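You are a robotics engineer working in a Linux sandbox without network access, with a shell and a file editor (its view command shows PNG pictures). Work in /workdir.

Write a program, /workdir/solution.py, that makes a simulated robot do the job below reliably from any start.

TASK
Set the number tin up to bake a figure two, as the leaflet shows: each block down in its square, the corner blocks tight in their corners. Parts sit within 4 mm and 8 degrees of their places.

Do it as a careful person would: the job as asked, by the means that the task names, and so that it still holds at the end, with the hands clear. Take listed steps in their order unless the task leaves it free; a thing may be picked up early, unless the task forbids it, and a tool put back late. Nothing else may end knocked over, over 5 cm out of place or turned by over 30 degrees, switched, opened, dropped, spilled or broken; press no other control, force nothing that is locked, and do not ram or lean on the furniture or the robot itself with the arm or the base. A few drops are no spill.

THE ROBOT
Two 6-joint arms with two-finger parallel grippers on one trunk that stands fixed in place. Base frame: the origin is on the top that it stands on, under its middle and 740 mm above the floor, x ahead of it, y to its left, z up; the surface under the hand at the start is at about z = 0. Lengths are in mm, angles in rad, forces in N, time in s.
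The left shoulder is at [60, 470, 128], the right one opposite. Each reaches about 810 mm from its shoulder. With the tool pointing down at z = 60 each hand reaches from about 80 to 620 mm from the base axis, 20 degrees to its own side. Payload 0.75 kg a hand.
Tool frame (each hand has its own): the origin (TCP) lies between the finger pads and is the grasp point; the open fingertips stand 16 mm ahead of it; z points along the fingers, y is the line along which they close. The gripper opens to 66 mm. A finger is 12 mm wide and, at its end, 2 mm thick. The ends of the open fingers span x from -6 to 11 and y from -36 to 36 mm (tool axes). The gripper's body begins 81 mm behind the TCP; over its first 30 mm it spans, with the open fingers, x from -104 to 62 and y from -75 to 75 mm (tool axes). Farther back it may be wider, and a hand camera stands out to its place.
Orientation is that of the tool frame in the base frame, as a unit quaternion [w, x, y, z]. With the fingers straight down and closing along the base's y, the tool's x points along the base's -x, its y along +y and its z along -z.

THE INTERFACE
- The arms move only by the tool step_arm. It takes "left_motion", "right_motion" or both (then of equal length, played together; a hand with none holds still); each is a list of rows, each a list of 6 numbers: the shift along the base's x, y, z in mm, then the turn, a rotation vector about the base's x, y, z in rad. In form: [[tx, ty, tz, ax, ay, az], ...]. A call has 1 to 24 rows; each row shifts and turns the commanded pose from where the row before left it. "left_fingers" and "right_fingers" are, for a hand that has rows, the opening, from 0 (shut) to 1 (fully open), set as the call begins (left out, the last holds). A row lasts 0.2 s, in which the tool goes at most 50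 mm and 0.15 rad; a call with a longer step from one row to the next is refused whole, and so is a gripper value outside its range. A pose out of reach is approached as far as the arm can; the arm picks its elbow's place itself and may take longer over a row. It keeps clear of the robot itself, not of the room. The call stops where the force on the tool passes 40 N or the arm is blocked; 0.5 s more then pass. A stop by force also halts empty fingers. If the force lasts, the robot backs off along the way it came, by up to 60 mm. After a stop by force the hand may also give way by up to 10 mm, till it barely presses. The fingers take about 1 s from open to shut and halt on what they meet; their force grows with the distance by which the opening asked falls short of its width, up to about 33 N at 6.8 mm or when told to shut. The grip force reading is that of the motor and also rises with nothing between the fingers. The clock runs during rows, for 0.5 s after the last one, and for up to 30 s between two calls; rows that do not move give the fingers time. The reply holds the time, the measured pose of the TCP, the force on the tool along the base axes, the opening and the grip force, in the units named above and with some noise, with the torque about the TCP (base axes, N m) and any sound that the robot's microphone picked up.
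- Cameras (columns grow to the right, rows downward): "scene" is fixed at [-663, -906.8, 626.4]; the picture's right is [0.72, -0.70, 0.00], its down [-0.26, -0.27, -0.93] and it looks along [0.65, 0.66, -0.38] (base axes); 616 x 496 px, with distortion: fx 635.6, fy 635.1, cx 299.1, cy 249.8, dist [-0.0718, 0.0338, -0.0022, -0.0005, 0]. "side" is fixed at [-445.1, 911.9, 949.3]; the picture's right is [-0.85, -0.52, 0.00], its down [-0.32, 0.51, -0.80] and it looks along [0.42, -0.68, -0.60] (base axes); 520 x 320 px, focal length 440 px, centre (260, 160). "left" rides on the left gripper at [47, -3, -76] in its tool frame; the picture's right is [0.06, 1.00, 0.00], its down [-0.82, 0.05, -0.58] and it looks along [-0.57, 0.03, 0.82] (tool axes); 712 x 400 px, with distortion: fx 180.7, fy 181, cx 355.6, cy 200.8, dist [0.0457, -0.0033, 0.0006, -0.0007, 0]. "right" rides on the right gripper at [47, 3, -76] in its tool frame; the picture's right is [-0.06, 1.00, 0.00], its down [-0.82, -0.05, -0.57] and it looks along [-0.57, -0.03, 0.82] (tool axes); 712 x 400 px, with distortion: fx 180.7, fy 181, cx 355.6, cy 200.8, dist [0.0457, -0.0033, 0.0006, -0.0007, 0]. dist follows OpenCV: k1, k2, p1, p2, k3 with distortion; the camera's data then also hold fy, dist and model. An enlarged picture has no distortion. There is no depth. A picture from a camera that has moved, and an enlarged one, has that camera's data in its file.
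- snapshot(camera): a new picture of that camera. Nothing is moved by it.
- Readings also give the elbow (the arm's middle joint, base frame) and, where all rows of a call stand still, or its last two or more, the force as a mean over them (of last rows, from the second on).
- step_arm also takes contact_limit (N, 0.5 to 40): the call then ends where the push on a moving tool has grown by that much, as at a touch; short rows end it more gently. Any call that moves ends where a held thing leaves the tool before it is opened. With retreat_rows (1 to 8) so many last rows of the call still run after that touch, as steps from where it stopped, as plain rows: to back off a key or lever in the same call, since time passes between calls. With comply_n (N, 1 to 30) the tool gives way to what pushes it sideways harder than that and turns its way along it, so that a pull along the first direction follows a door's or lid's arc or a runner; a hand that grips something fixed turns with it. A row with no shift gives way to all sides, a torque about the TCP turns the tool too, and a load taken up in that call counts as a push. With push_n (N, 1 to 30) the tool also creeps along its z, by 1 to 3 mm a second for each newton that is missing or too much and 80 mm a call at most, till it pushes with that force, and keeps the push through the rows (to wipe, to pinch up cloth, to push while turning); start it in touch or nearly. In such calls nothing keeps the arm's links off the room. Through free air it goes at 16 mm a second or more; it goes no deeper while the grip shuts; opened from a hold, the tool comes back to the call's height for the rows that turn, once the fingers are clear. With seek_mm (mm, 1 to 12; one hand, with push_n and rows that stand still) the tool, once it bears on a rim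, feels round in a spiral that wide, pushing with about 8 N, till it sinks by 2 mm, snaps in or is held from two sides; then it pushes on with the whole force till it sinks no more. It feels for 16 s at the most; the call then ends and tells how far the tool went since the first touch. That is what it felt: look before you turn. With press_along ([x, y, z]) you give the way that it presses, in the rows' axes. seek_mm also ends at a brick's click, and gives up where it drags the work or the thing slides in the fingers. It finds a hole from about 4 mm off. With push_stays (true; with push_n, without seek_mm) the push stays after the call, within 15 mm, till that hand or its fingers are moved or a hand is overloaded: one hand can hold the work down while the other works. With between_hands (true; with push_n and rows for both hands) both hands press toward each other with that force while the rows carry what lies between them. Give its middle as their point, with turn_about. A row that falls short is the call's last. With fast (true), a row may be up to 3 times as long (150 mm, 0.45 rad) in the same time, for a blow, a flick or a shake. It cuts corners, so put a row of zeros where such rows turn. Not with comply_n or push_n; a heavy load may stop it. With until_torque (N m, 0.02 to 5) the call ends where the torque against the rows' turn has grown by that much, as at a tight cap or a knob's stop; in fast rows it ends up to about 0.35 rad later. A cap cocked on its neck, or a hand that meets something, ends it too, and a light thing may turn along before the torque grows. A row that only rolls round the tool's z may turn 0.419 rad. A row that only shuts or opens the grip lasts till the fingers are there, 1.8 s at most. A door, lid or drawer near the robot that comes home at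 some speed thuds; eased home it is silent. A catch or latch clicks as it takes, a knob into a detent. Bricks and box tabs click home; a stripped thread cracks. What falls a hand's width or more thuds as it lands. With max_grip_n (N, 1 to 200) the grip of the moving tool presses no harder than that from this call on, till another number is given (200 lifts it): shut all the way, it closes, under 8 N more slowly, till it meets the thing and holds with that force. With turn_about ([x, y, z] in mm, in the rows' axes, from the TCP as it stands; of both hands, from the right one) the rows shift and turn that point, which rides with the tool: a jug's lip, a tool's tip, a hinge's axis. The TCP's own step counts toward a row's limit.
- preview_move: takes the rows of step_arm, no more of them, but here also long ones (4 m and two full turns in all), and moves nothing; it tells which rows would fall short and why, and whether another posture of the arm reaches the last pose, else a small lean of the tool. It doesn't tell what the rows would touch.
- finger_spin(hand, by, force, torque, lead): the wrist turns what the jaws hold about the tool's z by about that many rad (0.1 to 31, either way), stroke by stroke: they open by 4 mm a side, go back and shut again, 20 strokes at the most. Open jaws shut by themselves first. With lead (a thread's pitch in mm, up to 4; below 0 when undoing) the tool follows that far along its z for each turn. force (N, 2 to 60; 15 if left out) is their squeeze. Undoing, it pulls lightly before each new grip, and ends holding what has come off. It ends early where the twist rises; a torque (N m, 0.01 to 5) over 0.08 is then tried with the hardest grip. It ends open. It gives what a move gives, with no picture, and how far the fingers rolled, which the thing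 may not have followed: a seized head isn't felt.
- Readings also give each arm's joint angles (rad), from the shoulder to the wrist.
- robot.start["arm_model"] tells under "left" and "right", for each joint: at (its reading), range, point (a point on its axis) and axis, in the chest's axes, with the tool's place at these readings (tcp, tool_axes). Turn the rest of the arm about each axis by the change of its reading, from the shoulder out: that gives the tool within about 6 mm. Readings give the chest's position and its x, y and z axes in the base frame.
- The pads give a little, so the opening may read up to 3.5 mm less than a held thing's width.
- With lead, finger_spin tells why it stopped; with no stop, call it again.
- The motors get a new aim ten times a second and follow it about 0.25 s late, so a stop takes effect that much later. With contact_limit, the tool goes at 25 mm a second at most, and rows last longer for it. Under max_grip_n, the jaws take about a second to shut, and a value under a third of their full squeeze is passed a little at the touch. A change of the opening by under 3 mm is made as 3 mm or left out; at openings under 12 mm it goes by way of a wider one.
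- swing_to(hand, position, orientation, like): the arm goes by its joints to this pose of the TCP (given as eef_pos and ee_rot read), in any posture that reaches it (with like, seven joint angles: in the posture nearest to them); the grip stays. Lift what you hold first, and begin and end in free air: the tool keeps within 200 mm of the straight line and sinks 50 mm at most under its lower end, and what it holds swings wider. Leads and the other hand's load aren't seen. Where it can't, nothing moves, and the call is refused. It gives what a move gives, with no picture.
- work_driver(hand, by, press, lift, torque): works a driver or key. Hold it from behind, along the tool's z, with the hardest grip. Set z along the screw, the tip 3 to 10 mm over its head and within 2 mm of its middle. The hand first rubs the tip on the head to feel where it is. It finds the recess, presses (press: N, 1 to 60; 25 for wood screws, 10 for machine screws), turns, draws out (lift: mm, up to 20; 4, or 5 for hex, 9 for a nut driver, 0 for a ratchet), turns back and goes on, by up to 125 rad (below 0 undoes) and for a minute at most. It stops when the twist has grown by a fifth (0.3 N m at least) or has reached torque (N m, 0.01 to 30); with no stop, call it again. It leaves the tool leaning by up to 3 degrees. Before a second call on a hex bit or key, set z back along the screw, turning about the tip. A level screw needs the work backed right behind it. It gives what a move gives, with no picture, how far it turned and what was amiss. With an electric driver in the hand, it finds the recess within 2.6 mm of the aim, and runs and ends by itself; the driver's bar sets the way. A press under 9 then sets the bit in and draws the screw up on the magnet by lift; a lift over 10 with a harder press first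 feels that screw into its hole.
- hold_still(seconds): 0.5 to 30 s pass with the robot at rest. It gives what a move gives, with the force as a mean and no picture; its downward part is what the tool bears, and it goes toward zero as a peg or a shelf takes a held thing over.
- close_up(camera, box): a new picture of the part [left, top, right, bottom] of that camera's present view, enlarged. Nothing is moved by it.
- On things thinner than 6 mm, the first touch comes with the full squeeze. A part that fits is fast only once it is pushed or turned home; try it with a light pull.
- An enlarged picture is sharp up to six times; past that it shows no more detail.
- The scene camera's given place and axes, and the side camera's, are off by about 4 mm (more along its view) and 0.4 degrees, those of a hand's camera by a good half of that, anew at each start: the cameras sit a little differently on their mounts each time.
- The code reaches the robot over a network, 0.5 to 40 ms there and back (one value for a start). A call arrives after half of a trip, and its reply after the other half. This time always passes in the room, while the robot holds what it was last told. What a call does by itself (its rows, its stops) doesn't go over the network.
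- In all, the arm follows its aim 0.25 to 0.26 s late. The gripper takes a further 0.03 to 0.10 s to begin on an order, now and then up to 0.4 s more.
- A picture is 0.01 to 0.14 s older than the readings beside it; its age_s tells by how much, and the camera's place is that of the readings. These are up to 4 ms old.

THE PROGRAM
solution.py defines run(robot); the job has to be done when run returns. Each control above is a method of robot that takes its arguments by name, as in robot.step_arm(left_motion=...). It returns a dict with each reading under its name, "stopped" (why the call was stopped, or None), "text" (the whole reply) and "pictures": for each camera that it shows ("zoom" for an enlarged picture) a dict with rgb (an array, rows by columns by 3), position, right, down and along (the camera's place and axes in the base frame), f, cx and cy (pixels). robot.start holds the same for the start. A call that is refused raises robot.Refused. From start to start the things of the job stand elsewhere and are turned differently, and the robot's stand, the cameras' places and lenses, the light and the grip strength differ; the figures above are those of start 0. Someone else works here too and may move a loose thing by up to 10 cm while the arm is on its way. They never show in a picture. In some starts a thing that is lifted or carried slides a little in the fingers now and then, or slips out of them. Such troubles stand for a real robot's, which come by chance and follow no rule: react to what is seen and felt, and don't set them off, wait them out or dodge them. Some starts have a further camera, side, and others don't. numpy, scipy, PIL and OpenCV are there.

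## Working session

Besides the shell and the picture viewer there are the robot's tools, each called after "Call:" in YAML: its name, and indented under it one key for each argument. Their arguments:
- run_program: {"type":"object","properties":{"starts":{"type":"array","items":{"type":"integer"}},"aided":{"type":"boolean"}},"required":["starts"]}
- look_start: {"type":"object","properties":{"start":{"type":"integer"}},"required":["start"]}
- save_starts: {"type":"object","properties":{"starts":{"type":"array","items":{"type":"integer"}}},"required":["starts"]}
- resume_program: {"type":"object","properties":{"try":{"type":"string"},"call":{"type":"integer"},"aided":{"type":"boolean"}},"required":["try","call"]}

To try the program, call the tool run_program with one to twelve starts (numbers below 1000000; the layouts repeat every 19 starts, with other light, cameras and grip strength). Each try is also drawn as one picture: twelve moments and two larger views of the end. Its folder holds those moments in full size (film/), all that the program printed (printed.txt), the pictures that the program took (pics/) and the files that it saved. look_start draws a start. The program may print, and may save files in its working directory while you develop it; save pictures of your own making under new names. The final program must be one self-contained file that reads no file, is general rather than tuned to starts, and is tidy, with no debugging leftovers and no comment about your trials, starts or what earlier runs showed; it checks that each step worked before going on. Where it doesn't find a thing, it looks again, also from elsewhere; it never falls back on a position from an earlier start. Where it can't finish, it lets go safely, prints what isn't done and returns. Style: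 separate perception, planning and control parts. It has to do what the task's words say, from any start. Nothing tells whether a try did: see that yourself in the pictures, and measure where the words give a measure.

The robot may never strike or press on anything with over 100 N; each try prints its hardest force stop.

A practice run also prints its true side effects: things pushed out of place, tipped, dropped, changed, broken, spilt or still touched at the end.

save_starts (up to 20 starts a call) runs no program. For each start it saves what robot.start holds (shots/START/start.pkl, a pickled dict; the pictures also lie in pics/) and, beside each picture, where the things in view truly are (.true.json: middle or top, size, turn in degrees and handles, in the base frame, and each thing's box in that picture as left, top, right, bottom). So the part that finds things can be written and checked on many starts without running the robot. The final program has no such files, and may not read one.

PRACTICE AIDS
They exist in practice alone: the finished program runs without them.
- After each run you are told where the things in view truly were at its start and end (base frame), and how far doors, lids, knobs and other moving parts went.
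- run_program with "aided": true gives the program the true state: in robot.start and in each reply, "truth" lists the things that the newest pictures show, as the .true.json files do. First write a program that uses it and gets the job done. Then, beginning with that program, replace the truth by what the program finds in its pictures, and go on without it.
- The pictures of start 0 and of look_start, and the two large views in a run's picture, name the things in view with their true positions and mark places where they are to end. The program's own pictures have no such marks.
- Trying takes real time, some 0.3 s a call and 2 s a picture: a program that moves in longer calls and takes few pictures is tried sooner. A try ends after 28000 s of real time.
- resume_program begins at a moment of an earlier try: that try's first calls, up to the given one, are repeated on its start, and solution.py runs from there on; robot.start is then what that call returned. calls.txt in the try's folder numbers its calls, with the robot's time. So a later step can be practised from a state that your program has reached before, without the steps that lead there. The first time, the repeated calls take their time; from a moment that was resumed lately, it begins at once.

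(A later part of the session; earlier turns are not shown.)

```bash
cd /workdir/dev; cat p4b_route.py
```

```text
@dataclass(frozen=True, eq=False)
class Place:
    """Where a block belongs in the tin.

    home tells, for the tin's x and y, on which side it has a wall or a neighbour to meet.
    A block whose place is tight on both sides goes in twisted.
    """
    name: str
    shape: BlockShape
    cell: tuple
    yaw: float
    home: tuple
    twist: float = 0.0

    @property
    def pose(self):
        return flat_pose(self.cell[0] * PITCH, self.cell[1] * PITCH, TIN_FLOOR, self.yaw)

    def entry(self, height, share=1.0):
        """The block on its way in: clear of all sides at share 1, over its place at share 0."""
        at = turned(self.pose, Z * self.twist * share, apply(self.pose, self.shape.knob))
        outline = self.shape.body.corners
        jut = np.max(apply(at, outline)[:, :2] * self.home, 0) \
            - np.max(apply(self.pose, outline)[:, :2] * self.home, 0)
        least = 0.7 if self.shape is CORNER else 0.0
        gap = least + (4.0 - least) * share
        return shifted(at, (*(-(jut + gap) * self.home), height - TIN_FLOOR))

    def miss(self, at):
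        """By which shift and turn a block's pose in the tin's frame is off this place."""
        return difference(self.pose, self.shape.nearest_twin(at, self.pose)[0])

    def seats(self, at, slack=1.0):
        """Whether a block at this pose in the tin's frame is down in this place, not up on a rib."""
        shift, spin = self.miss(at)
        print(f"      seat {self.name}: {shift.round(1)} {(spin / DEG).round(1)}")  #dev
        misses = np.array([np.abs(shift[:2]).max(), shift[2], length(spin[:2]), abs(spin[2])])
        return np.all(misses < slack * np.array([1.7, 2.5, 1.4 * DEG, 2.5 * DEG]))

    def has_room_for(self, at):
        """Whether a block at this pose in the tin's frame keeps out of the walls and neighbours."""
        return np.max(self.miss(at)[0][:2] * self.home) < 1.6

    def is_near(self, at):
        """Whether a block at this pose in the tin's frame only needs to be set down anew."""
        shift, spin = self.miss(at)
        return length(shift) < 9 and length(spin) < 12 * DEG

    def is_blocked_by(self, shape, at):
        """Whether a block at this pose in the tin's frame is in the way of this place."""
        outline = apply(at, shape.wire) * (1, 1, 0) + BLOCK_TOP / 2 * Z
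        return min(Thing(self.shape, self.entry(TIN_FLOOR, share)).distance(outline).min()
                   for share in (0, 1)) < 2


FIGURE_TWO = (
    Place("upper left square", SQUARE, (1, 1), 0, (0, 1)),
    Place("upper middle square", SQUARE, (1, 0), 0, (0, 1)),
    Place("lower right square", SQUARE, (-1, -1), 0, (0, -1)),
    Place("lower middle square", SQUARE, (-1, 0), 0, (0, -1)),
    Place("top left corner", CORNER, (2, 1), 180 * DEG, (1, 1), -30 * DEG),
    Place("top right corner", CORNER, (2, -1), 90 * DEG, (1, -1)),
    Place("middle left corner", CORNER, (0, 1), 180 * DEG, (1, 1)),
    Place("middle right corner", CORNER, (0, -1), 0, (-1, -1)))


def opening_for(width):
    """How far the fingers open on their way round a thing of this width."""
    return np.clip(width + 12, KNOB_OPENING, FULL_OPENING)


@dataclass
class Grasps:
    """Poses of the tool in a block's frame, with the widths held, the openings and costs; or just one."""
    tools: np.ndarray
    widths: np.ndarray
    openings: np.ndarray
    costs: np.ndarray

    def __getitem__(self, which):
        return Grasps(*(values[which] for values in vars(self).values()))

    def __add__(self, other):
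        return Grasps(*map(np.concatenate, zip(astuple(self), astuple(other))))

    @classmethod
    def alike(cls, tools, width, opening, cost):
        tools = tools.reshape(-1, 4, 4)
        return cls(tools, *(np.broadcast_to(value, len(tools)) + 0.0 for value in (width, opening, cost)))


def knob_grasps(shape, opening, count=24, higher=0.0, short=0.0):
    """The fingers close on the knob, with their pads so far short of its axis."""
    attitudes, tilts = tool_attitudes((-75, -60, -45, -30, -15, 0, 10, 20, 30, 45, 60, 75, 90), count)
    heights = KNOB_GRIP + np.maximum(higher, 2.5 * (np.abs(tilts - 10 * DEG) > 60 * DEG))
    tools = pose(shape.knob + np.outer(heights, Z), attitudes) @ pose(-PAD - short * Z)
    return Grasps.alike(tools, 2 * KNOB_RADIUS, opening, np.maximum(np.abs(tilts) / (45 * DEG), 1) ** 2 - 1)


def body_grasps(points, axis, width, opening, short):
    """The fingers close along an axis at one of these points, with their pads so far short of it."""
    attitudes = np.vstack([turn_between(Y, way) @ about(Y, np.arange(24) * 15 * DEG) for way in (axis, -axis)])
    tools = pose(np.reshape(points, (-1, 1, 3)), attitudes) @ pose(-PAD - short * Z)
    return Grasps.alike(tools, width, opening, 2)


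def workable(shape, grasps):
    """Those of some grasps with which the gripper gets round the block itself."""
    by_knob, room = grasps.widths < KNOB_OPENING, np.inf
    for back, openings in product((0, 8, 16, 24, 32), (grasps.widths + 1, grasps.openings)):
        points = gripper_points(backed(grasps.tools, back), openings)
        body, _, head, neck = (solid.distance(points) for solid in shape.solids)
        body[np.outer(~by_knob, GRIPPER_SIDES != 0)] = np.inf
        knob = np.where(by_knob[:, None], np.inf, np.minimum(head, neck))
        room = np.minimum(room, np.min(np.minimum(body, knob) - GRIPPER_ROOM, 1))
    grasps.costs += np.maximum(1 - room / 2, 0)
    return grasps[room > -0.5]


@lru_cache
def grasps_of(shape):
    """The usual ways to hold a block: by its knob or, if it lies awkwardly, by its body."""
    tips = (shape.body.corners[:1 if shape is SQUARE else 3] - shape.knob) * (1, 1, 0)
    points = shape.knob + np.maximum(length(tips) / 2, 14)[:, None] * unit(tips) + BLOCK_TOP / 2 * Z
    grasps = knob_grasps(shape, KNOB_OPENING) + body_grasps(points, Z, BLOCK_TOP, opening_for(BLOCK_TOP), 4)
    for axis in (X, Y) if shape is SQUARE else ():
        grasps += body_grasps(shape.middle, axis, 2 * BLOCK_HALF, opening_for(2 * BLOCK_HALF), 8)
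    return workable(shape, grasps)


@lru_cache
def tight_grasps_of(shape):
    """More ways to hold a block, with the fingers' very tips and hardly opened, for where room is short."""
    steps = np.arange(-21, 22, 4)
    points = grid(steps, steps, [BLOCK_TOP / 2])
    points = points[(shape.body.distance(points) < -2.5) & (length((points - shape.knob)[:, :2]) > 12)]
    return workable(shape, knob_grasps(shape, 2 * KNOB_RADIUS + 6, 48, 3.5, 4)
                    + body_grasps(points, Z, BLOCK_TOP, BLOCK_TOP + 6, 4))


def backed(tool, by):
    """The tool drawn back along its fingers."""
    return tool @ pose(-by * Z)


def pose_costs(hand, ways, openings, things, floor):
    """What it costs a hand to pass some poses in a row. ways has a stack of choices for each."""
    costs = (angle_between(ways[0][..., :3, 2], -Z) / (30 * DEG)) ** 2
    possible = costs < 5
    costs[possible] += np.max([hand.strain(way[possible]) for way in ways], 0)
    possible &= np.isfinite(costs)
    room = np.where(possible, np.inf, -1.0)
    openings = np.broadcast_to(openings, costs.shape)
    for way in ways:
        clear = room >= 0
        room[clear] = np.minimum(room[clear], gripper_room(way[clear], openings[clear], things, floor))
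    return costs + crowding(room)


def grasp_costs(hand, poses, grasps, things, floor=0.0):
    """What it costs to take a block up from, or to set it down at, each pose with each grasp."""
    tools = poses[..., None, :, :] @ grasps.tools
    ways = tools, backed(tools, 30), backed(tools, 70), shifted(tools, CARRY * Z)
    return grasps.costs + pose_costs(hand, ways, grasps.openings, things, floor)


def insert_costs(hand, place, grasps, scene, without):
    """What it costs to put a block into its place with each grasp."""
    stops = scene.tin.pose @ np.array([place.pose, place.entry(10), place.entry(CARRY)])
    inside = [block for block in scene.blocks if block is not without and scene.holds(block.middle)]
    things = [thing for thing in scene.obstacles() if thing not in scene.blocks] + inside
    tools = stops[0] @ grasps.tools
    costs = pose_costs(hand, stops[:, None] @ grasps.tools, grasps.openings, things, 0.0)
    costs += 2 * (angle_between(tools[:, :3, 2], -Z) / (30 * DEG)) ** 2
    costs[(grasps.widths > KNOB_OPENING) | (costs > 12)] = np.inf
    block = Thing(place.shape, stops[0])
    for i in np.flatnonzero(np.isfinite(costs)):
        costs[i] += 40 * np.exp(-lines_in_sight(tools[i], scene.tin, [block, *inside]) / 14)
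        costs[i] += 4 * np.exp(-lines_in_sight(tools[i], block, [scene.tin, *inside]) / 8)
    return grasps.costs + costs


def lines_in_sight(tool, thing, others):
    """How many line points of a thing a hand would see from a pose, in the worst direction."""
    eye = apply(tool, CAMERA)
    points, tangents, *_ = thing.shape.lines_from(apply(inverse(thing.pose), eye))
    points = apply(thing.pose, points)
    right, down, along = ((apply(inverse(tool), points) - CAMERA) @ CAMERA_AXES).T
    seen = (np.abs(right) < 0.95 * along) & (down < 0) & (down > -1.05 * along)
    if isinstance(thing.shape, BlockShape):
        seen &= points[:, 2] < thing.pose[2, 3] + BLOCK_TOP - 0.01
    for other in (Thing(fingers_shape(2 * KNOB_RADIUS), tool), *others):
        seen[seen] = ~other.hides(eye, points[seen], 0.5)
    level = tangents[seen, :2]
    return np.linalg.eigvalsh(level.T @ level)[0]


def plan_overview(hand, tool, load, scene):
    """The nearest pose, from this one toward the tin's middle, where a hand sees the tin well past its load."""
    def lines(tool):
        others = [Thing(load.shape, tool @ load.pose), *scene.blocks]
        return min(lines_in_sight(tool, scene.tin, others), 70) if np.isfinite(hand.strain(tool)) else 0

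    inward = (scene.tin.pose[:3, 3] - apply(tool, load.middle)) * (1, 1, 0)
    return max(shifted(tool, np.outer((0, 0.4, 0.7, 1), inward)), key=lines)


def free_spots(scene):
    """Points over all parts of the table, outside the tin, where a block could lie."""
    spots = grid(np.arange(-20, 560, 35), np.arange(-490, 491, 35), [20])
    spots = spots[room_around(spots, scene.obstacles(), -100) > 15]
    return spots[[not scene.holds(spot) for spot in spots]]


def parking_poses(shape, scene, without):
    """Poses at which a block can be set down for a new grasp, and what each costs."""
    things = scene.obstacles(without)
    upright, *lying = shape.resting_attitudes(12)
    inside = apply(scene.tin.pose, grid(np.arange(-100, 101, 25), (-46, -23, 0, 23, 46), [TIN_RIB]))
    poses = pose(inside[:, None] - upright @ shape.knob, upright).reshape(-1, 4, 4)
    room = room_around(apply(poses, shape.wire), things, -100).min(1)
    poses, costs = poses[room > 6], 1 + crowding(room[room > 6] - 6)

    outside = grid(np.arange(150, 400, 15), np.arange(-405, 406, 15), [30])
    room = room_around(outside, things, -200, 110)
    drawback = np.abs(np.abs(outside[:, 1]) - 230) / 8 + 3 * np.maximum(50 - scene.off_edges(outside), 0)
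    spots = []
    for side in (-1, 1, -1, 1):
        merit = np.where(outside[:, 1] * side > 0, room - drawback, -np.inf)
        merit[room < 60] = -np.inf
        if np.isfinite(merit.max()) and not scene.holds(outside[np.argmax(merit)]):
            spots.append(outside[np.argmax(merit)])
            room = np.minimum(room, length(outside - spots[-1]) - 30)
    attitudes = np.vstack([upright, *lying])
    heights = BOARD_TOP / 2 - np.min(attitudes[:, 2] @ (shape.corners - shape.middle).T, 1)
    for spot in spots:
        middles = spot * (1, 1, 0) + np.outer(heights, Z)
        poses = np.vstack([poses, pose(middles - attitudes @ shape.middle, attitudes)])
        costs = np.r_[costs, np.zeros(len(attitudes))]
    return poses, costs


def stop_costs(hand, poses, grasps, scene, without):
    """Like grasp_costs, at poses to park a block at. In the tin the hand should not lean far."""
    inside = np.array([scene.holds(at[:3, 3]) for at in poses], bool)
    leans = angle_between(grasps.tools[:, :3, 2], -Z) > 35 * DEG
    return grasp_costs(hand, poses, grasps, scene.obstacles(without)) + 8.0 * np.outer(inside, leans)


STOP_COST = 6.0         # of setting a block down for a new grasp


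@dataclass
class Start:
    """How the move of a block begins. twin is that of its look-alike poses which is meant."""
    cost: float
    hand: Hand
    grasp: Grasps
    block: Thing
    twin: np.ndarray


def cheapest_start(hands, scene, blocks, onward=None, choice=grasps_of):
    """The best way to take up one of the blocks, given what it costs each hand to go on with each grasp."""
    starts = []
    for block in blocks:
        twins, grasps = block.pose @ block.shape.symmetries, choice(block.shape)
        for hand in hands:
            costs = grasp_costs(hand, twins, grasps, scene.obstacles(block), min(block.lowest, BOARD_TOP))
            costs += onward[hand] if onward else 0
            twin, grasp = np.unravel_index(np.argmin(costs), costs.shape)
            starts.append(Start(costs.min(), hand, grasps[grasp], block, twins[twin]))
    return min(starts, key=lambda start: start.cost)


def plan_stops(hands, scene, place, without):
    """What the way to a place costs by way of up to three stops for a new grasp.

    Returns the poses to stop at, the cost from each of them, and that with each hand's grasps.
    """
    grasps = grasps_of(place.shape)
    poses, fees = parking_poses(place.shape, scene, without)
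    holds = {hand: stop_costs(hand, poses, grasps, scene, without) for hand in hands}
    onward = inserts = {hand: insert_costs(hand, place, grasps, scene, without) for hand in hands}
    for _ in range(3):
        rest = STOP_COST + fees + np.min([holds[hand] + onward[hand] for hand in hands], (0, 2))
        onward = {hand: np.minimum(inserts[hand], np.min(holds[hand] + rest[:, None], 0, initial=np.inf))
                  for hand in hands}
    return poses, rest, onward


def plan_start(hands, scene, blocks, place):
    """How to begin the cheapest chain of grasps and stops that takes one of some blocks to a place."""
    inserts = {hand: insert_costs(hand, place, grasps_of(place.shape), scene, blocks[0]) for hand in hands}
    start = cheapest_start(hands, scene, blocks, inserts)
    for block in sorted(blocks, key=lambda block: tilt_of(block.pose) > 45 * DEG):
        if start.cost > STOP_COST + 2:
            other = cheapest_start(hands, scene, [block], plan_stops(hands, scene, place, block)[2])
            start = min(start, other, key=lambda start: start.cost)
            if np.isfinite(other.cost):
                break
    return start


def plan_reseat(hands, scene, block, place):
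    """How to take hold of a block that is nearly in its place."""
    grasps = grasps_of(place.shape)
    twin = block.shape.nearest_twin(block.pose, scene.tin.pose @ place.pose)[0]
    costs = np.array([insert_costs(hand, place, grasps, scene, block) for hand in hands])
    hand, grasp = np.unravel_index(np.argmin(costs), costs.shape)
    return Start(costs.min(), hands[hand], grasps[grasp], block, twin)


def grasps_on(load, width):
    """The grasp that a hand has of its load, for each of the load's look-alike poses."""
    return Grasps.alike(inverse(load.pose @ load.shape.symmetries), width, opening_for(width), 0)


def plan_delivery(hands, scene, hand, load, width, place):
    """Where a hand is to take its load: its look-alike pose in the tool's frame that is meant,
    and the pose to set it down at, or None for its place. Returns None if there is no way."""
    grasps = grasps_on(load, width)
    direct = insert_costs(hand, place, grasps, scene, None)
    if direct.min() > STOP_COST + 2:
        poses, rest, _ = plan_stops(hands, scene, place, None)
        costs = stop_costs(hand, poses, grasps, scene, None) + np.minimum(rest, 100)[:, None]
        if costs.min(initial=np.inf) < direct.min():
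            stop, twin = np.unravel_index(np.argmin(costs), costs.shape)
            return inverse(grasps.tools[twin]), poses[stop]
    return (inverse(grasps.tools[np.argmin(direct)]), None) if np.isfinite(direct.min()) else None


def plan_aside(scene, hand, load, width):
    """A free pose outside the tin at which a hand can set its load down, or None."""
    poses = [at for at in parking_poses(load.shape, scene, None)[0] if not scene.holds(at[:3, 3])]
    if not poses:
        return None
    costs = grasp_costs(hand, np.array(poses), grasps_on(load, width), scene.obstacles())[:, 0]
    costs += tilt_of(np.array(poses))
    return poses[np.argmin(costs)] if np.isfinite(costs.min()) else None


def plan_nudge(hands, scene, block):
    """How shut fingers can push a block to where it has more room.

    Returns the hand, its pose behind the block and the level way of the push; or None.
    """
    things, floor = scene.obstacles(block), min(block.lowest, BOARD_TOP)
    attitudes, _ = tool_attitudes((-30, -15, 0, 15, 30, 45))
    ways = unit(np.vstack([attitudes @ side for side in compass(4)]) * (1, 1, 0))
    attitudes = np.tile(attitudes, (4, 1, 1))
    tips = block.middle * (1, 1, 0) + (floor + 14) * Z - np.multiply.outer((60, 50, 40, 30), ways)
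    tools = pose(tips - FINGER_TIP * attitudes[:, :, 2], attitudes)
    clear = gripper_room(tools, 0.0, [block], -100) > 2
    tools = tools[np.maximum(np.cumprod(clear, 0).sum(0) - 1, 0), np.arange(len(ways))]
    wires = apply(block.pose, block.shape.wire) + np.multiply.outer((0, 0.3, 0.6, 1), NUDGE * ways)[:, :, None]
    rooms = room_around(wires, things, -100, 40).min(-1)
    worth = np.where(clear[0] & (rooms.min(0) > np.minimum(rooms[0], 4) - 2), rooms[-1] / 4, -np.inf)
    worth -= length(block.middle + NUDGE * ways - 280 * X) / 40
    passed = tools, shifted(tools, NUDGE * ways), backed(tools, 70)
    costs = np.array([pose_costs(hand, passed, 0.0, things, floor) for hand in hands]) - worth
    hand, best = np.unravel_index(np.argmin(costs), costs.shape)
    return (hands[hand], tools[best], NUDGE * ways[best]) if np.isfinite(costs.min()) else None
```

```bash
cd /workdir/dev; cat p3_find.py
```

```text
def find_fingers(views):
    """How far the fingers lie from where the views have them, in the tool's frame."""
    fits = [fit_shape(view, view.fingers.shape, view.tool, None, 7, (4, 4, 4, 1e-4, 1e-4, 1e-4))
            for view in views]
    offsets = [apply(inverse(view.tool), fit.pose[:3, 3])
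               for view, fit in zip(views, fits) if fit.support > 0.75]
    return np.median(offsets, 0) if offsets else np.zeros(3)


def on_right_squares(view, fit, obstacles, leeway):
    """Shifts a fit of the tin by whole squares, for as long as that makes it better."""
    while True:
        other = best_fit([fit_shape(view, TIN, fit.pose @ pose(PITCH * way), obstacles, 6, leeway)
                          for way in compass(4)])
        if other.merit <= 1.03 * fit.merit:
            return fit
        fit = polished(view, TIN, other, obstacles, leeway)


def find_tin(view, obstacles):
    """Searches all that the picture shows of the table for the tin."""
    places = grid(np.arange(80, 520, 8), np.arange(-300, 300, 8))
    places = places[view.frames(view.project(np.c_[places, np.zeros(len(places))]))]
    if not len(places):
        return None
    leeway = (30, 30, 10, 0.1, 0.1, 0.1)
    fit = find_flat(view, TIN, places, np.arange(-40, 41, 4) * DEG, obstacles, 8, leeway)
    fit = on_right_squares(view, fit, obstacles, leeway)
    print(f"      tin anywhere hits {fit.hits} support {fit.support:.2f} at {fit.pose[:3, 3].round()}")  #dev
    return fit if fit.support > 0.6 and fit.hits > 120 and tilt_of(fit.pose) < 12 * DEG else None


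def find_tin_again(view, last, obstacles, placed):
    """Finds the tin, with the blocks that are placed in it, within half a square of its last pose."""
    doubt = view.bias.doubt(view.reading)
    leeway = np.array([2, 2, 1.2, 0.008, 0.008, 0.015]) + doubt * np.array([6, 6, 4, 0.03, 0.03, 0.03])
    riders = [Thing(block.shape, inverse(last) @ block.pose) for block in placed]
    fit = fit_shape(view, TIN, last, obstacles, 3.5, leeway, riders)
    if fit.support < 0.85:
        print(f"      tin near hits {fit.hits} support {fit.support:.2f} doubt {doubt:.2f}")  #dev
        steps = np.arange(-6, 7) * (1.5 + 2.5 * doubt)
        far = find_flat(view, TIN, last[:2, 3] + grid(steps, steps),
                        yaw_of(last) + np.arange(-8, 9, 2) * DEG, obstacles + placed, 4, 2 * leeway)
        for other in (fit_shape(view, TIN, far.pose, obstacles, 3.5, leeway, riders), far):
            jump = length(other.pose[:3, 3] - last[:3, 3]) / (20 + 60 * doubt)
            if other.merit > (1.3 - 0.25 * doubt + jump ** 2) * fit.merit:
                fit = other
    print(f"      tin hits {fit.hits} support {fit.support:.2f} moved {(fit.pose[:3, 3] - last[:3, 3]).round(1)} {(difference(last, fit.pose)[1] / DEG).round(1)}")  #dev
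    return fit if fit.support > min(0.55 + doubt / 2, 0.65) and fit.hits > 12 + 30 * doubt else None


def find_leaflet(view, tin):
    """Searches beyond the head end of the tin for the leaflet."""
    places = tin.pose[:2, 3] + grid(np.arange(130, 330, 10), np.arange(-200, 201, 10))
    fit = find_flat(view, LEAFLET, places, np.arange(-30, 31, 3) * DEG, [tin], 10,
                    (20, 20, 3, 0.01, 0.01, 0.1))
    return fit if fit.support > 0.45 and fit.hits > 30 else None


def find_board(views, blocks, obstacles):
    """Searches some pictures for the board that these blocks came on."""
    if not blocks:
        return None
    steps = np.arange(-90, 91, 9)
    places = np.median([block.middle[:2] for block in blocks], 0) + grid(steps, steps)
    fit = best_fit([find_flat(view, BOARD, places, np.arange(-45, 45, 4) * DEG, obstacles, 8,
                              (10, 10, 4, 0.02, 0.02, 0.1)) for view in views])
    print(f"board hits {fit.hits} support {fit.support:.2f} at {fit.pose[:3, 3].round()}")  #dev
    return Thing(BOARD, fit.pose) if fit.support > 0.6 and fit.hits > 30 else None


@lru_cache
def search_attitudes(shape):
    """Rotations of a block, from likely to unlikely: resting, leaning, and all of them."""
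    def spun(downs, count):
        spins = about(Z, np.arange(count) * 2 * np.pi / count)
        return [spins @ turn_between(down, -Z) for down in downs]

    def without_twins(attitudes):
        likeness = [np.einsum("nij,ij->n", attitudes, twin[:3, :3] @ turn([0.1, 0.2, 0.3]))
                    for twin in shape.symmetries]
        return attitudes[np.argmax(likeness, 0) == 0]

    heights, angles = np.linspace(-0.99, 0.99, 90), 2.4 * np.arange(90)
    sphere = np.c_[np.sqrt(1 - heights ** 2)[:, None] * np.c_[np.cos(angles), np.sin(angles)], heights]
    kinds = shape.resting_attitudes(36), spun(0.27 * compass(6) - Z, 28), spun(sphere, 20)
    return [without_twins(np.vstack(kind)) for kind in kinds]


class BlockSearch:
    """Finds the blocks of one shape in one picture, one after the other."""

    def __init__(self, view, shape, obstacles):
        self.view, self.shape, self.obstacles = view, shape, list(obstacles)
        self.coloured = shape.tint * view.tint > TINT_LIMIT
        self.bare = ~self.coloured & (view.brightness > DARK)

    def cover(self, *shapes, grow=0):
        return self.view.cover([thing for thing in self.obstacles if thing.shape in shapes], grow)

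    def all(self, level, thorough):
        """The blocks, other than the obstacles, that rest at about this height."""
        view, found = self.view, []
        spots = grid(*(np.arange(-450, 450, 3) + middle for middle in view.eye[:2]), [level + 22])
        spots = spots[(spots[:, 0] > -80) & (spots[:, 0] < 700) & (np.abs(spots[:, 1]) < 525)]
        spots = spots[view.frames(view.project(spots))]
        spots = spots[self.coloured[view.cells(view.project(spots))]]
        spots = spots[view.sees(spots, [thing for thing in self.obstacles if thing.shape is LEAFLET])]
        while len(spots):
            left = np.uint8(self.coloured & view.free & ~self.cover(SQUARE, CORNER, grow=2))
            depth = cv2.distanceTransform(left, cv2.DIST_L2, 3)[view.cells(view.project(spots))]
            depth /= view.focal[0] / ((spots - view.eye) @ view.camera[:3, 2])
            if depth.max() < 7:
                break
            apart = length(spots - spots[np.argmax(depth)])
            fit = self.best_at(spots[(apart < 36) & (depth > 3)], level, thorough)
            if fit is not None:
                found.append(Thing(self.shape, fit.pose))
                self.obstacles.append(found[-1])
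            spots = spots[apart > (6 if fit else 25)]
        return found

    def best_at(self, spots, level, thorough):
        best, most = None, 0.55
        for attitudes in search_attitudes(self.shape)[:3 if thorough else 2]:
            if most < 0.8:
                for fit in self.fits_at(spots[::1 + len(attitudes) // 400], level, attitudes):
                    worth = self.worth(fit)
                    if worth > most and self.stands_out(fit):
                        best, most = fit, worth
        return best

    def stands_out(self, fit):
        """Whether the colour ends round a fit, as it does not on a coloured floor."""
        block = [Thing(self.shape, fit.pose)]
        inner, outer = (self.view.cover(block, round(mm * self.view.scale(block[0].middle))) for mm in (4, 12))
        around = outer & ~inner & self.view.free & ~self.cover(self.shape, grow=2)
        return np.sum(self.coloured & around) <= 0.6 * around.sum()

    def fits_at(self, spots, level, attitudes):
        """Fits from the likeliest poses that have the block's middle on the rays to these spots."""
        view, shape = self.view, self.shape
        heights = level - np.min(attitudes[:, 2] @ (shape.corners - shape.middle).T, 1)
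        shares = (heights - view.eye[2]) / (spots[0, 2] - view.eye[2])
        middles = view.eye + shares[:, None, None] * (spots - view.eye)
        poses = pose(middles - (attitudes @ shape.middle)[:, None], attitudes[:, None]).reshape(-1, 4, 4)
        return self.fits_among(poses, 12)

    def fits_among(self, poses, count):
        """Fits from the likeliest of many poses."""
        view, shape = self.view, self.shape
        blocked = ~view.free | self.cover(SQUARE, CORNER)
        allowed = self.coloured | blocked | self.cover(TIN)
        pixels = view.project(apply(poses, shape.inside))
        poses = poses[np.sum(view.frames(pixels) & ~allowed[view.cells(pixels)], 1) <= 1]
        if not len(poses):
            return []
        near, showing = line_scores(view, shape, poses, blocked, 4.5, 3)
        guesses = best_apart(poses, near / (showing + 8), shape.inside, count, 7)
        return [self.refit(guess, 5, (10, 10, 5, 0.2, 0.2, 0.2)) for guess in guesses]

    def refit(self, guess, reach, leeway=None):
        """leeway is as for fit_shape; left out, it grows with the reach."""
        leeway = leeway or (2 * reach, 2 * reach, 5, *[0.025 * reach] * 3)
        return fit_shape(self.view, self.shape, guess, self.obstacles, reach, leeway)

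    def refits(self, guess):
        return [self.refit(guess, reach) for reach in (2, 4, 7)]

    def best_of(self, fits, head_start=0.0):
        """The pose of the worthiest fit, and its worth. Of nearly equal ones the first is taken."""
        worths = np.array([self.worth(fit) for fit in fits])
        print("        worths", worths.round(2)) if head_start else None  #dev
        best = np.argmax(worths > worths.max() - 0.025) if worths[0] < worths.max() - head_start else 0
        return fits[best].pose, worths[best]

    def worth(self, fit):
        """Near 1 for a fit whose lines are all there and that is coloured all over."""
        thing, view = Thing(self.shape, fit.pose), self.view
        pixels = np.argwhere(view.cover([thing])[::4, ::4] & view.free[::4, ::4])[:, ::-1] * 4
        if len(pixels) < 10 or thing.lowest < -22:
            return 0.0
        grey = pixels[self.bare[pixels[:, 1], pixels[:, 0]]]
        rays = np.c_[(grey - view.centre) / view.focal, np.ones(len(grey))] @ view.camera[:3, :3].T
        depth = (thing.middle - view.eye) @ view.camera[:3, 2]
        bare = view.sees(view.eye + depth * rays, self.obstacles).sum() / len(pixels)
        inside = apply(fit.pose, self.shape.inside)
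        sunk = max([0] + [-other.distance(inside).min() for other in self.obstacles])
        return 1.08 * fit.support * fit.hits / (fit.hits + 12) - 3 * max(bare - 0.04, 0) - 0.05 * sunk


class Scene:
    """What is known of the things on the table."""

    def __init__(self, fixtures):
        self.fixtures, self.tin, self.leaflet = fixtures, None, None
        self.boards = []
        self.blocks = []        # all that are known and not in a hand
        self.placed = {}        # those of them that were seen to sit in a place, by place

    def things(self, without=None):
        return [thing for thing in (self.tin, self.leaflet, *self.blocks)
                if thing is not None and thing is not without]

    def obstacles(self, without=None):
        return self.fixtures + self.things(without)

    def loose(self, shape=None):
        return [block for block in self.blocks
                if block not in self.placed.values() and shape in (None, block.shape)]

    def loosen(self, block):
        self.placed = {place: other for place, other in self.placed.items() if other is not block}

    def drop(self, block):
        """Forgets a block."""
        self.loosen(block)
        self.blocks = [other for other in self.blocks if other is not block]

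    def in_tin(self, at):
        """A pose in the tin's frame."""
        return inverse(self.tin.pose) @ at

    def holds(self, point, margin=0.0):
        """Whether a point lies over the tin's floor, or within a margin of it."""
        apart = np.abs(apply(inverse(self.tin.pose), point)[:2])
        return np.all(apart - margin < (2.5 * PITCH, 1.5 * PITCH))

    def off_edges(self, points):
        """How far points lie from the nearest edge of a board, as seen from above."""
        apart = [np.abs(apply(inverse(board.pose), points)[:, :2]).max(1) for board in self.boards]
        return np.min(np.abs(np.subtract(apart, BOARD_HALF)), 0, initial=np.inf)

    def missing(self):
        """The shapes of which fewer blocks are known than the figure takes."""
        return [shape for shape in (SQUARE, CORNER)
                if sum(block.shape is shape for block in self.blocks) < 4]

    def take_tin(self, view, fit):
        """Levels the hand by the tin, and moves what is in and by the tin along with it."""
        seen = view.bias.level(view.reading, fit.pose)
        view.locate()
        if self.tin is not None:
            along = [block for block in self.blocks if self.holds(block.middle)]
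            if self.leaflet is not None and length(seen[:3, 3] - self.tin.pose[:3, 3]) < 35:
                along.append(self.leaflet)
            for thing in along:
                thing.pose = seen @ self.in_tin(thing.pose)
        self.tin = Thing(TIN, seen)

    def see_tin(self, view, load=None, anywhere=False, least=0.0):
        """Whether the picture shows the tin with at least this support; brings it up to date."""
        held = [Thing(load.shape, view.tool @ load.pose)] if load else []
        fit = find_tin(view, held) if anywhere else find_tin_again(
            view, self.tin.pose, self.loose() + held, list(self.placed.values()))
        if fit is None or fit.support < least:
            return False
        self.take_tin(view, fit)
        return True

    def shown_share(self, view, block):
        """How much of a block the picture should show."""
        points = block.shape.lines_from(apply(inverse(block.pose), view.eye))[0]
        return view.sees(apply(block.pose, points[::3]), self.things(block)).mean()

    def see_block(self, view, block, least=0.6):
        """How well the picture shows a block about where it was; if well enough, updates its pose."""
        search = BlockSearch(view, block.shape, self.things(block))
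        seen, worth = search.best_of(search.refits(block.pose))
        print(f"      {block.shape.name} at {block.middle.round(0)} worth {worth:.2f} moved {(seen[:3, 3] - block.pose[:3, 3]).round(1)} {(difference(block.pose, seen)[1] / DEG).round(1)}")  #dev
        if worth > least:
            block.pose = seen
        return worth

    def see_seated(self, view, block, place):
        """Whether the picture shows a block at a place in the tin, flat or tipped up by a rib."""
        search = BlockSearch(view, block.shape, self.things(block))
        seat = block.shape.nearest_twin(self.tin.pose @ place.pose, block.pose)[0]
        flat = max((search.refit(seat, reach, (2, 2, 0.2, 0.003, 0.003, 0.03)) for reach in (2.5, 5)),
                   key=search.worth)
        guesses = (seat @ pose(3 * side + 1.4 * Z, turn(np.cross(side, Z) * 3.4 * DEG)) for side in compass(4))
        tipped = [search.refit(guess, 2.5, (2, 2, 0.5, 0.03, 0.03, 0.03)) for guess in guesses]
        tipped = [fit for fit in tipped if place.has_room_for(self.in_tin(fit.pose))]
        seen, worth = search.best_of([flat, *tipped], 0.06)
        if worth > 0.55:
            block.pose = seen
        return worth > 0.55

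    def tells_of(self, view, block):
        """Blocks in the tin are only told apart in a picture that was matched to the tin."""
        among = self.holds(block.middle) or any(length(other.middle - block.middle) < 28
                                                for other in self.placed.values())
        return not among or view.bias.doubt(view.reading) < 0.02

    def see_blocks(self, view, thorough=False):
        """Brings the loose blocks in a picture up to date and adds new ones; returns those seen."""
        seen, unseen = [], {}
        for block in filter(lambda block: self.tells_of(view, block), self.loose()):
            shown = self.shown_share(view, block)
            if shown > 0.4 and self.see_block(view, block, 0.72) > 0.72:
                seen.append(block)
            else:
                unseen[block] = shown
        self.blocks = [block for block in self.blocks if block not in unseen]
        found = []
        for level in (5.0, TIN_RIM) if thorough else (5.0,):
            for shape in (SQUARE, CORNER):
                found += BlockSearch(view, shape, self.things() + found).all(level, thorough)
        found = [block for block in found if self.tells_of(view, block)]
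        for block, shown in unseen.items():
            same = [new for new in found if new.shape is block.shape
                    and length(new.middle - block.middle) < 30]
            if same:
                block.pose = block.shape.nearest_twin(same[0].pose, block.pose)[0]
                found.remove(same[0])
                seen.append(block)
            if same or shown < 0.75:
                self.blocks.append(block)
            print(f"      unseen {block.shape.name} {block.middle.round(0)} tilt {tilt_of(block.pose) / DEG:.0f} shown {shown:.2f} again {bool(same)}") if shown >= 0.4 or same else None  #dev
        for new in found:  #dev
            print(f"      new {new.shape.name} {new.middle.round(0)} tilt {tilt_of(new.pose) / DEG:.0f}")  #dev
        self.blocks += found
        return seen + found

    def see_held(self, view, load, steady=True):
        """Whether the picture shows the load, a block in the tool's frame; brings it up to date.

        A steady load is taken to be where it was unless it clearly looks otherwise.
        """
        search, last = BlockSearch(view, load.shape, self.things()), view.tool @ load.pose
        same = search.refit(last, 1.5, (0.6, 0.6, 0.6, 0.01, 0.01, 0.01))
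        seen, worth = search.best_of([same, *search.refits(last)], 0.06 * steady)
        if worth < 0.6:
            print(f"      held near worth {worth:.2f}")  #dev
            swings = turn(grid([0], np.arange(-90, 91, 6), (-12, -6, 0, 6, 12)) * DEG)
            slides = grid(np.arange(-9, 10, 3), [0], np.arange(0, 19, 3))
            poses = view.tool @ pose(PAD + slides[:, None], swings) @ pose(-PAD) @ load.pose
            slipped = search.best_of([same, *search.fits_among(poses.reshape(-1, 4, 4), 30)])
            if slipped[1] > max(worth + 0.15, 0.68):
                seen, worth = slipped
        moved = difference(load.pose, inverse(view.tool) @ seen)  #dev
        print(f"      held worth {worth:.2f} moved {moved[0].round(1)} {(moved[1] / DEG).round(1)}")  #dev
        if worth > 0.5:
            load.pose = inverse(view.tool) @ seen
        return worth > 0.5
```

```bash
cd /workdir/dev; cat p4_plan.py p5_control.py; cat z_dev.py
```

```text
# ======================================================================================
# Planning
# ======================================================================================

DOWN = np.diag([-1.0, 1.0, -1.0])           # the tool pointing down and closing along y
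CAMERA = np.array([47.0, 0.0, -76.0])       # the hand's camera, in the tool's frame
CAMERA_AXES = np.array([[0, -0.82, -0.57], [1, 0, 0], [0, -0.57, 0.82]])
SIGHT = unit([-0.1, 0.0, 1.0])              # the middle of what the fingers leave it to see
KNOB_OPENING = 38.0                         # of the fingers on their way round a knob
KNOB_GRIP = 58.5                            # how high on a block they hold it
CARRY = 98.0                                # the height of a carried block's underside
OVER_RIBS = 10.5                            # and its height just before it is set down
NUDGE = 48.0                                # how far the fingers go to push a block away
POST_ROOM = 85.0                            # between an arm and the post in the robot's middle
BASE_ROOM = 165.0                           # that a gripper should keep from its own arm's axis

JOINT_LOW = np.array([-2.9, -1.2, 0.3, -2.0, 0.3, -2.85])
JOINT_HIGH = np.array([2.9, 1.33, 2.7, 2.0, 2.12, 2.85])


class Hand:
    """An arm's geometry, and its hand's bias.

    The joints are counted alike for both arms: swing, lean, bend, roll, pitch and spin.
    """

    def __init__(self, side, model, chest):
        points = np.array(model["point"], float)
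        self.side, self.outward = side, np.sign(points[1, 1]) * Y
        self.shoulder = points[1] + chest
        self.upper, self.fore = length(points[3] - points[1]), length(points[5] - points[3])
        self.wrist = length(model["tcp"] - points[5])
        self.bias = Bias()
        self.mishaps = []       # poses of the tool at which a step went wrong

    def reading_at(self, joints):
        swing, lean, bend, roll, pitch, spin = np.moveaxis(joints, -1, 0)
        upper = about(Z, swing) @ about(Y, lean)
        fore = upper @ about(Y, bend)
        tool = fore @ about(Z, roll) @ about(Y, pitch) @ about(Z, spin)
        return pose(self.shoulder + self.upper * upper[..., 2] + self.fore * fore[..., 2]
                    + self.wrist * tool[..., 2], tool)

    def joints_at(self, reading):
        wrist = reading[..., :3, 3] - self.wrist * reading[..., :3, 2] - self.shoulder
        swing = np.arctan2(wrist[..., 1], wrist[..., 0])
        bend = np.arccos(np.clip((dot(wrist, wrist) - self.upper ** 2 - self.fore ** 2)
                                 / (2 * self.upper * self.fore), -1, 1))
        lean = angle_between(wrist, Z) - np.arctan2(self.fore * np.sin(bend),
                                                    self.upper + self.fore * np.cos(bend))
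        rest = about(Y, -lean - bend) @ about(Z, -swing) @ reading[..., :3, :3]
        return np.stack([swing, lean, bend, np.arctan2(rest[..., 1, 2], rest[..., 0, 2]),
                         np.arccos(np.clip(rest[..., 2, 2], -1, 1)),
                         np.arctan2(rest[..., 2, 1], -rest[..., 2, 0])], -1)

    def tool_at(self, joints):
        return self.bias.true(self.reading_at(joints))

    def joints_for(self, tool):
        return self.joints_at(self.bias.as_read(tool))

    def strain(self, tool):
        """How awkward poses of the tool are for the arm; infinite where they are out of reach."""
        joints = self.joints_for(tool)
        foot = self.shoulder[:2]
        span = apply(tool, -self.wrist * Z)[..., :2] - foot
        post = length(foot + np.clip(-span @ foot / dot(span, span), 0, 1)[..., None] * span)
        margins = np.minimum(joints - JOINT_LOW, JOINT_HIGH - joints)
        stretch = 1.5 * (np.cos(JOINT_LOW[2]) - np.cos(joints[..., 2:3]))
        margins = np.concatenate([margins, stretch, (post[..., None] - POST_ROOM) / 200], -1)
        base = length(apply(tool, GRIPPER_ENDS)[..., :2] - foot).min(-1)
        cost = (np.sum(np.maximum(1 - margins / 0.3, 0) ** 2, -1) + 3 * np.maximum(1 - margins.min(-1) / 0.12, 0)
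                + 0.5 * joints[..., 3] ** 2 + 0.2 * np.maximum(BASE_ROOM - base, 0))
        for mishap in self.mishaps:
            apart = (tool - mishap)[..., :3, :] / (0.7, 0.7, 0.7, 50)
            cost = cost + 2 * np.exp(-np.sum(apart ** 2, (-1, -2)))
        return np.where(margins.min(-1) > 0, cost, np.inf)


def skin(xs, ys, zs, step=22):
    """Points all over the surface of a box."""
    spans = [np.linspace(a, b, int(np.ceil((b - a) / step)) + 1) for a, b in (xs, ys, zs)]
    points = grid(*spans)
    return points[np.any((points == points[0]) | (points == points[-1]), 1)]


GRIPPER_BODY = np.vstack([
    skin((-24, 30), (-75, 75), (-92, -63)),         # the fingers' rail
    skin((40, 62), (-12, 12), (-88, -66)),          # the camera
    skin((-30, 30), (-24, 24), (-225, -100), 32),   # the motors up to the wrist
    skin((-112, -60), (-22, 22), (-130, -90))])     # the housing opposite the camera
GRIPPER_ENDS = np.array([(0, 0, 0), CAMERA, (0, 60, -80), (0, -60, -80), (-90, 0, -110), (0, 0, -200)])

FINGER = fingers_shape(0).solids[0].wire
GRIPPER = np.vstack([FINGER, FINGER * (1, -1, 1), GRIPPER_BODY])
GRIPPER_SIDES = np.repeat((0.5, -0.5, 0), (len(FINGER), len(FINGER), len(GRIPPER_BODY)))
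GRIPPER_ROOM = np.where(GRIPPER_SIDES, 2 + 0.08 * (FINGER_TIP - GRIPPER[:, 2]), 9.0)


def gripper_points(tools, openings):
    """Points all over the gripper, for each of these poses and openings."""
    apart = np.multiply.outer(openings, GRIPPER_SIDES)
    return apply(tools, GRIPPER) + apart[..., None] * tools[..., None, :3, 1]


def robot_itself(hands):
    """The post in the middle and the bases of the arms."""
    ring = compass(12)
    solids = [Solid.prism(48 * ring, 0, 105),
              Solid(np.vstack([24 * ring + (0, 0, 100), 24 * ring + (-190, 0, 600)]))]
    for hand in hands:
        foot = hand.shoulder * (1, 1, 0)
        solids += [Solid.prism(foot + 108 * ring, 0, 12), Solid.prism(foot + 72 * ring, 0, 80),
                   Solid.prism(foot + 50 * ring, 0, 420)]
    return [Thing(Shape([solid], lines_of(solid, 500, 0)), np.eye(4)) for solid in solids]


def room_around(points, things, floor=0.0, enough=25.0):
    """How far points are from the floor and from the nearest thing, if nearer than enough."""
    flat = points.reshape(-1, 3)
    room = np.minimum(flat[:, 2] - floor, enough)
    for thing in things:
        corners = apply(thing.pose, thing.shape.corners)
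        near = np.flatnonzero(flat[:, 2] < corners[:, 2].max() + enough)
        for axis in (1, 0):
            values, span = flat[near, axis], corners[:, axis]
            near = near[(values > span.min() - enough) & (values < span.max() + enough)]
        room[near] = np.minimum(room[near], thing.distance(flat[near]))
    return room.reshape(points.shape[:-1])


def gripper_room(tools, openings, things, floor=0.0):
    """By how many mm the gripper has more room than it needs, at each of these poses."""
    return np.min(room_around(gripper_points(tools, openings), things, floor) - GRIPPER_ROOM, -1)


def crowding(room):
    return np.where(room < 0, np.inf, 2 * np.maximum(1 - room / 8, 0) ** 2)


def tool_attitudes(tilts, count=24):
    """The tool turned all round the upright, and tilted about the line along which it closes.

    At a tilt above 0 its camera is on the lower side. Returns the rotations and their tilts.
    """
    azimuth, tilt = grid(np.arange(count) * 2 * np.pi / count, np.array(tilts) * DEG).T
    return about(Z, azimuth) @ DOWN @ about(Y, -tilt), tilt


def plan_look(hand, now, target, distance, things, lowest=120.0, prefer=None):
    """A pose of the tool from which its camera sees a point from above, or None."""
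    attitudes, _ = tool_attitudes((-15, 0, 10, 20, 30, 40, 50))
    tools = pose(target - attitudes @ (CAMERA + distance * SIGHT), attitudes)
    way = np.abs(hand.joints_for(tools) - hand.joints_for(now)).max(1)
    cost = (hand.strain(tools) + (angle_between(attitudes @ SIGHT, -Z) / 0.4) ** 2 + 0.3 * way
            + crowding(gripper_room(tools, FULL_OPENING, things) - 8))
    if prefer is not None:
        cost += 8 * angle_between(attitudes[:, :, 0] * (1, 1, 0), prefer) ** 2
    cost[tools[:, 2, 3] < lowest] = np.inf
    return tools[np.argmin(cost)] if np.isfinite(cost.min()) else None


def plan_travel(hand, now, goal, opening, load, things):
    """The joints along a clear way between two poses; load is a thing in the tool's frame."""
    def way_over(stops):
        joints = hand.joints_for(np.array(stops))
        legs = [np.linspace(a, b, 2 + int(np.abs(b - a).max() / 0.03))[1:]
                for a, b in zip(joints, joints[1:])]
        return np.vstack([joints[:1], *legs])

    def least_room(joints):
        tools = hand.tool_at(joints)
        room = gripper_room(tools, opening, things)
        if load is not None:
            carried = apply(tools @ load.pose, load.shape.wire)
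            room = np.minimum(room, room_around(carried, things).min(1) - 3)
        return np.min(room - np.minimum(min(room[0], room[-1]) - 2, 5))

    routes = [[now, goal]]
    routes += [[now, raised(hand, now, by), raised(hand, goal, by), goal] for by in (25, 60, 110)]
    routes.append([now, raised(hand, now, 60), resting_pose(hand), raised(hand, goal, 60), goal])
    return next((way for way in map(way_over, routes) if least_room(way) >= 0), None)


def raised(hand, tool, by):
    """The tool higher up, and as far to a side as the arm needs it to be to get there."""
    offsets = np.vstack([0 * X, *(far * compass(12) for far in (15, 30, 60, 100))])
    tools = shifted(tool, by * Z + offsets)
    costs = hand.strain(tools) + length(offsets) / 10
    return tools[np.argmin(costs)] if np.isfinite(costs.min()) else tool


def resting_pose(hand):
    """High up at the hand's own side, out of the other one's way."""
    return pose(hand.shoulder * (1, 1, 0) + (230, 0, 290), DOWN)


# ======================================================================================
# Control
# ======================================================================================

FRICTION = np.array([2, 14.5, 3.5, 3, 2, 2.5]) * 1e-3    # how far each joint trails its command
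JITTER = 0.003                                      # by how much a joint's resting place varies
ROW_SHIFT, ROW_TURN = 34.0, 0.1                     # the most that a row of a way covers
STRIP = (178, 0, 534, 200)                          # the free part of a hand's picture


class Trouble(Exception):
    """A step did not go as planned."""


class Surprise(Trouble):
    """Things stand otherwise than planned, and it was seen how."""


class OutOfReach(Trouble):
    """The arm stopped short of a pose that it cannot take."""


def droop(joints):
    """By how much the arm's weight keeps its joints from their command."""
    upper, fore = np.sin(joints[1]), np.sin(joints[1] + joints[2])
    return np.array([0, 17 * upper + 10 * fore, 10 * fore, 0, 0, 0]) * -1e-3


class Link:
    """The robot and its newest readings, which tell of both arms."""

    def __init__(self, robot):
        self.robot, self.readings = robot, robot.start

    def step(self, **orders):
        try:
            self.readings = self.robot.step_arm(**orders)
        except self.robot.Refused as refusal:
            raise Trouble(f"a move was refused: {refusal}") from refusal
        if self.readings["stopped"]:
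            raise Trouble(f"a move was stopped: {self.readings['stopped']}")
        if "out of reach" in self.readings["text"]:
            raise OutOfReach("a move fell short")


class Arm:
    """Moves one hand, leading each joint by what its friction makes it trail."""

    def __init__(self, link, hand):
        self.link, self.hand, self.side = link, hand, hand.side
        self.wanted = self.joints       # the joints that were last asked for
        self.command = self.wanted + droop(self.wanted)     # what the motors are taken to aim at
        self.goal = self.tool           # the pose that it last set out for
        self.touching = False
        self.load = None                # the block that it holds, in the tool's frame
        self.white = None               # the colour of grey things in its camera

    @property
    def reading(self):
        w, x, y, z = self.link.readings[f"{self.side}_ee_rot"]
        return pose(self.link.readings[f"{self.side}_eef_pos"],
                    Rotation.from_quat([x, y, z, w]).as_matrix())

    @property
    def tool(self):
        return self.hand.bias.true(self.reading)

    @property
    def aim(self):
        """The pose that was last asked for; it differs from the tool's while that presses."""
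        return self.hand.tool_at(self.wanted)

    @property
    def joints(self):
        return self.hand.joints_at(self.reading)

    @property
    def opening(self):
        return float(self.link.readings[f"{self.side}_gripper_width"])

    def drive(self, commands):
        """Takes the motors' aim through rows of joints."""
        rows = []
        for command in commands:
            shift, spin = difference(self.hand.reading_at(self.command), self.hand.reading_at(command))
            parts = int(max(length(shift) / 49, length(spin) / 0.148)) + 1
            rows += [(np.r_[shift, spin] / parts).tolist()] * parts
            self.command = command
        rows += [[0.0] * 6] * 2
        try:
            for i in range(0, len(rows), 24):
                self.link.step(**{f"{self.side}_motion": rows[i:i + 24]})
        except Trouble:
            self.wanted, self.command, self.touching = self.joints, self.joints + droop(self.joints), False
            raise

    def follow(self, way, touch=False):
        """Goes through rows of joints. With touch, the way may end against something.

        A free arm learns from each miss. One that touches something does not, so that it
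        never presses harder from move to move.
        """
        way = np.vstack([self.wanted, way])
        start, commands = self.joints, []
        lead = (self.command - droop(self.wanted) - self.wanted) * self.touching
        moving = np.minimum(np.ptp(way, axis=0) / JITTER, 1)
        for before, joints in zip(way, way[1:]):
            heading = np.sign(joints - before) * (np.abs(joints - before) > 1e-5)
            lead = np.where(heading, (1 - moving) * lead * self.touching + moving * heading * FRICTION, lead)
            commands.append(joints + lead + droop(joints))
        self.drive(commands)
        self.wanted, self.touching = way[-1], touch
        if not touch:
            gain = min(0.45 + 2 * np.abs(self.joints - start).max(), 0.9)
            self.command = self.command - gain * np.clip(self.wanted - self.joints, -0.03, 0.03)
            self.wanted = self.joints

    def relax(self):
        """Stops pressing, and stays where it is."""
        if self.touching:
            self.drive([self.joints + droop(self.joints)])
            self.wanted, self.touching = self.joints, False

    def travel(self, way):
        """Follows a finely spaced way of joints, easing in and out."""
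        poses = self.hand.reading_at(way)
        steps = [difference(a, b) for a, b in zip(poses, poses[1:])]
        done = np.cumsum([0] + [max(length(shift) / ROW_SHIFT, length(spin) / ROW_TURN, 1e-6)
                                for shift, spin in steps])
        count = int(np.ceil(done[-1])) + 2
        pace = np.minimum(np.minimum(np.arange(count) + 1, count - np.arange(count)), 2)
        marks = np.cumsum(pace) / pace.sum() * done[-1]
        self.follow(np.stack([np.interp(marks, done, column) for column in way.T], -1))

    def move(self, *tools, step=20.0, touch=False):
        """Goes in straight lines through these poses of the tool, step mm a row."""
        at, poses, self.goal = self.aim, [], tools[-1]
        for tool in tools:
            shift, spin = difference(at, tool)
            count = int(np.ceil(max(length(shift) / step, length(spin) / (0.004 * step + 0.02), 1)))
            poses += [blend(at, tool, (i + 1) / count) for i in range(count)]
            at = tool
        way = self.hand.joints_for(np.array(poses))
        if np.abs(np.diff(np.vstack([self.wanted, way]), axis=0)).max() > 1.0:
            raise Trouble(f"the {self.side} arm has no straight way there")
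        self.follow(way, touch)

    def settle(self, tool, point, within, tries=3):
        """Moves to a pose, and again till a point of the tool's frame is level with its place.

        within tells by how many mm it may be off sideways and in height.
        """
        for _ in range(tries):
            miss = apply(self.tool, point) - apply(tool, point)
            if length(miss[:2]) > within[0] or abs(miss[2]) > within[1]:
                self.move(tool)

    def touch_down(self, most):
        """Sinks step by step, by so many mm at the most, till the tool stays behind its aim."""
        for _ in range(int(most / 3)):
            self.move(shifted(self.aim, -3 * Z), touch=True)
            print("      lag", (self.tool[:3, 3] - self.aim[:3, 3]).round(1))  #dev
            if self.tool[2, 3] - self.aim[2, 3] > 3:
                return

    def set_fingers(self, opening):
        self.relax()
        self.link.step(**{f"{self.side}_motion": [[0.0] * 6] * 3,
                          f"{self.side}_fingers": opening / FULL_OPENING})
        self.wanted = self.joints

    def look(self, box=STRIP):
        """A picture of the hand's camera: a part of it enlarged, or with box None all of it."""
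        if box is None:
            picture = self.link.robot.snapshot(camera=self.side)["pictures"][self.side]
        else:
            picture = self.link.robot.close_up(camera=self.side, box=list(box))["pictures"]["zoom"]
        opening = self.opening + (1.5 if self.load else 0)
        return View(picture, self.reading, opening, self.hand.bias, self.white)



import pickle, time, traceback
class Rec:
    def __init__(s,robot): s.r=robot; s.start=robot.start; s.Refused=robot.Refused; s.last=robot.start; s.moves=[]; s.n=0
    def step_arm(s,**k):
        s.last=s.r.step_arm(**k); s.n+=1; s.moves.append((s.n,k,{a:b for a,b in s.last.items() if a!='pictures'})); return s.last
    def snapshot(s,**k): s.n+=1; s.pic=s.r.snapshot(**k); return s.pic
    def close_up(s,**k): s.n+=1; s.pic=s.r.close_up(**k); return s.pic
LOOKS=[]
_look=Arm.look
def look(arm,*a,**k):
    v=_look(arm,*a,**k); r=arm.link.robot; sc=JOB.scene; b=arm.hand.bias
    pic=dict(list(r.pic['pictures'].values())[0]); del pic['rgb']
    nm={SQUARE:'S',CORNER:'C',TIN:'T',LEAFLET:'L'}
    LOOKS.append(dict(n=r.n,side=arm.side,pic=pic,reading=v.reading,opening=v.opening,white=v.white,bias=(b.sag.copy(),b.rise,b.offset.copy()),lev=b.levelled_at,
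        things=[(nm[t.shape],t.pose.copy(),t in sc.placed.values()) for t in sc.things()],load=arm.load and (nm[arm.load.shape],arm.load.pose.copy()),truth=r.pic.get('truth')))
    print(f'    [pic {r.n}]'); return v
Arm.look=look
def run(robot):
    global JOB
    import builtins
    robot=Rec(robot); out=open('log.txt','w'); keep=builtins.print; t0=time.time()
    def pr(*a):
        keep(*a,file=out); out.flush()
        if str(a[0]).startswith(('Trying','While','Not done')): keep(*a)
    globals()['print']=pr
    np.set_printoptions(suppress=True)
    try:
        JOB=Job(robot); JOB.run()
    except Exception: keep(traceback.format_exc()[-900:]); pr(traceback.format_exc())
    keep('calls',robot.n,'looks',len(LOOKS),'real s',round(time.time()-t0))
    pickle.dump((LOOKS,robot.moves),open('log.pkl','wb'))
```

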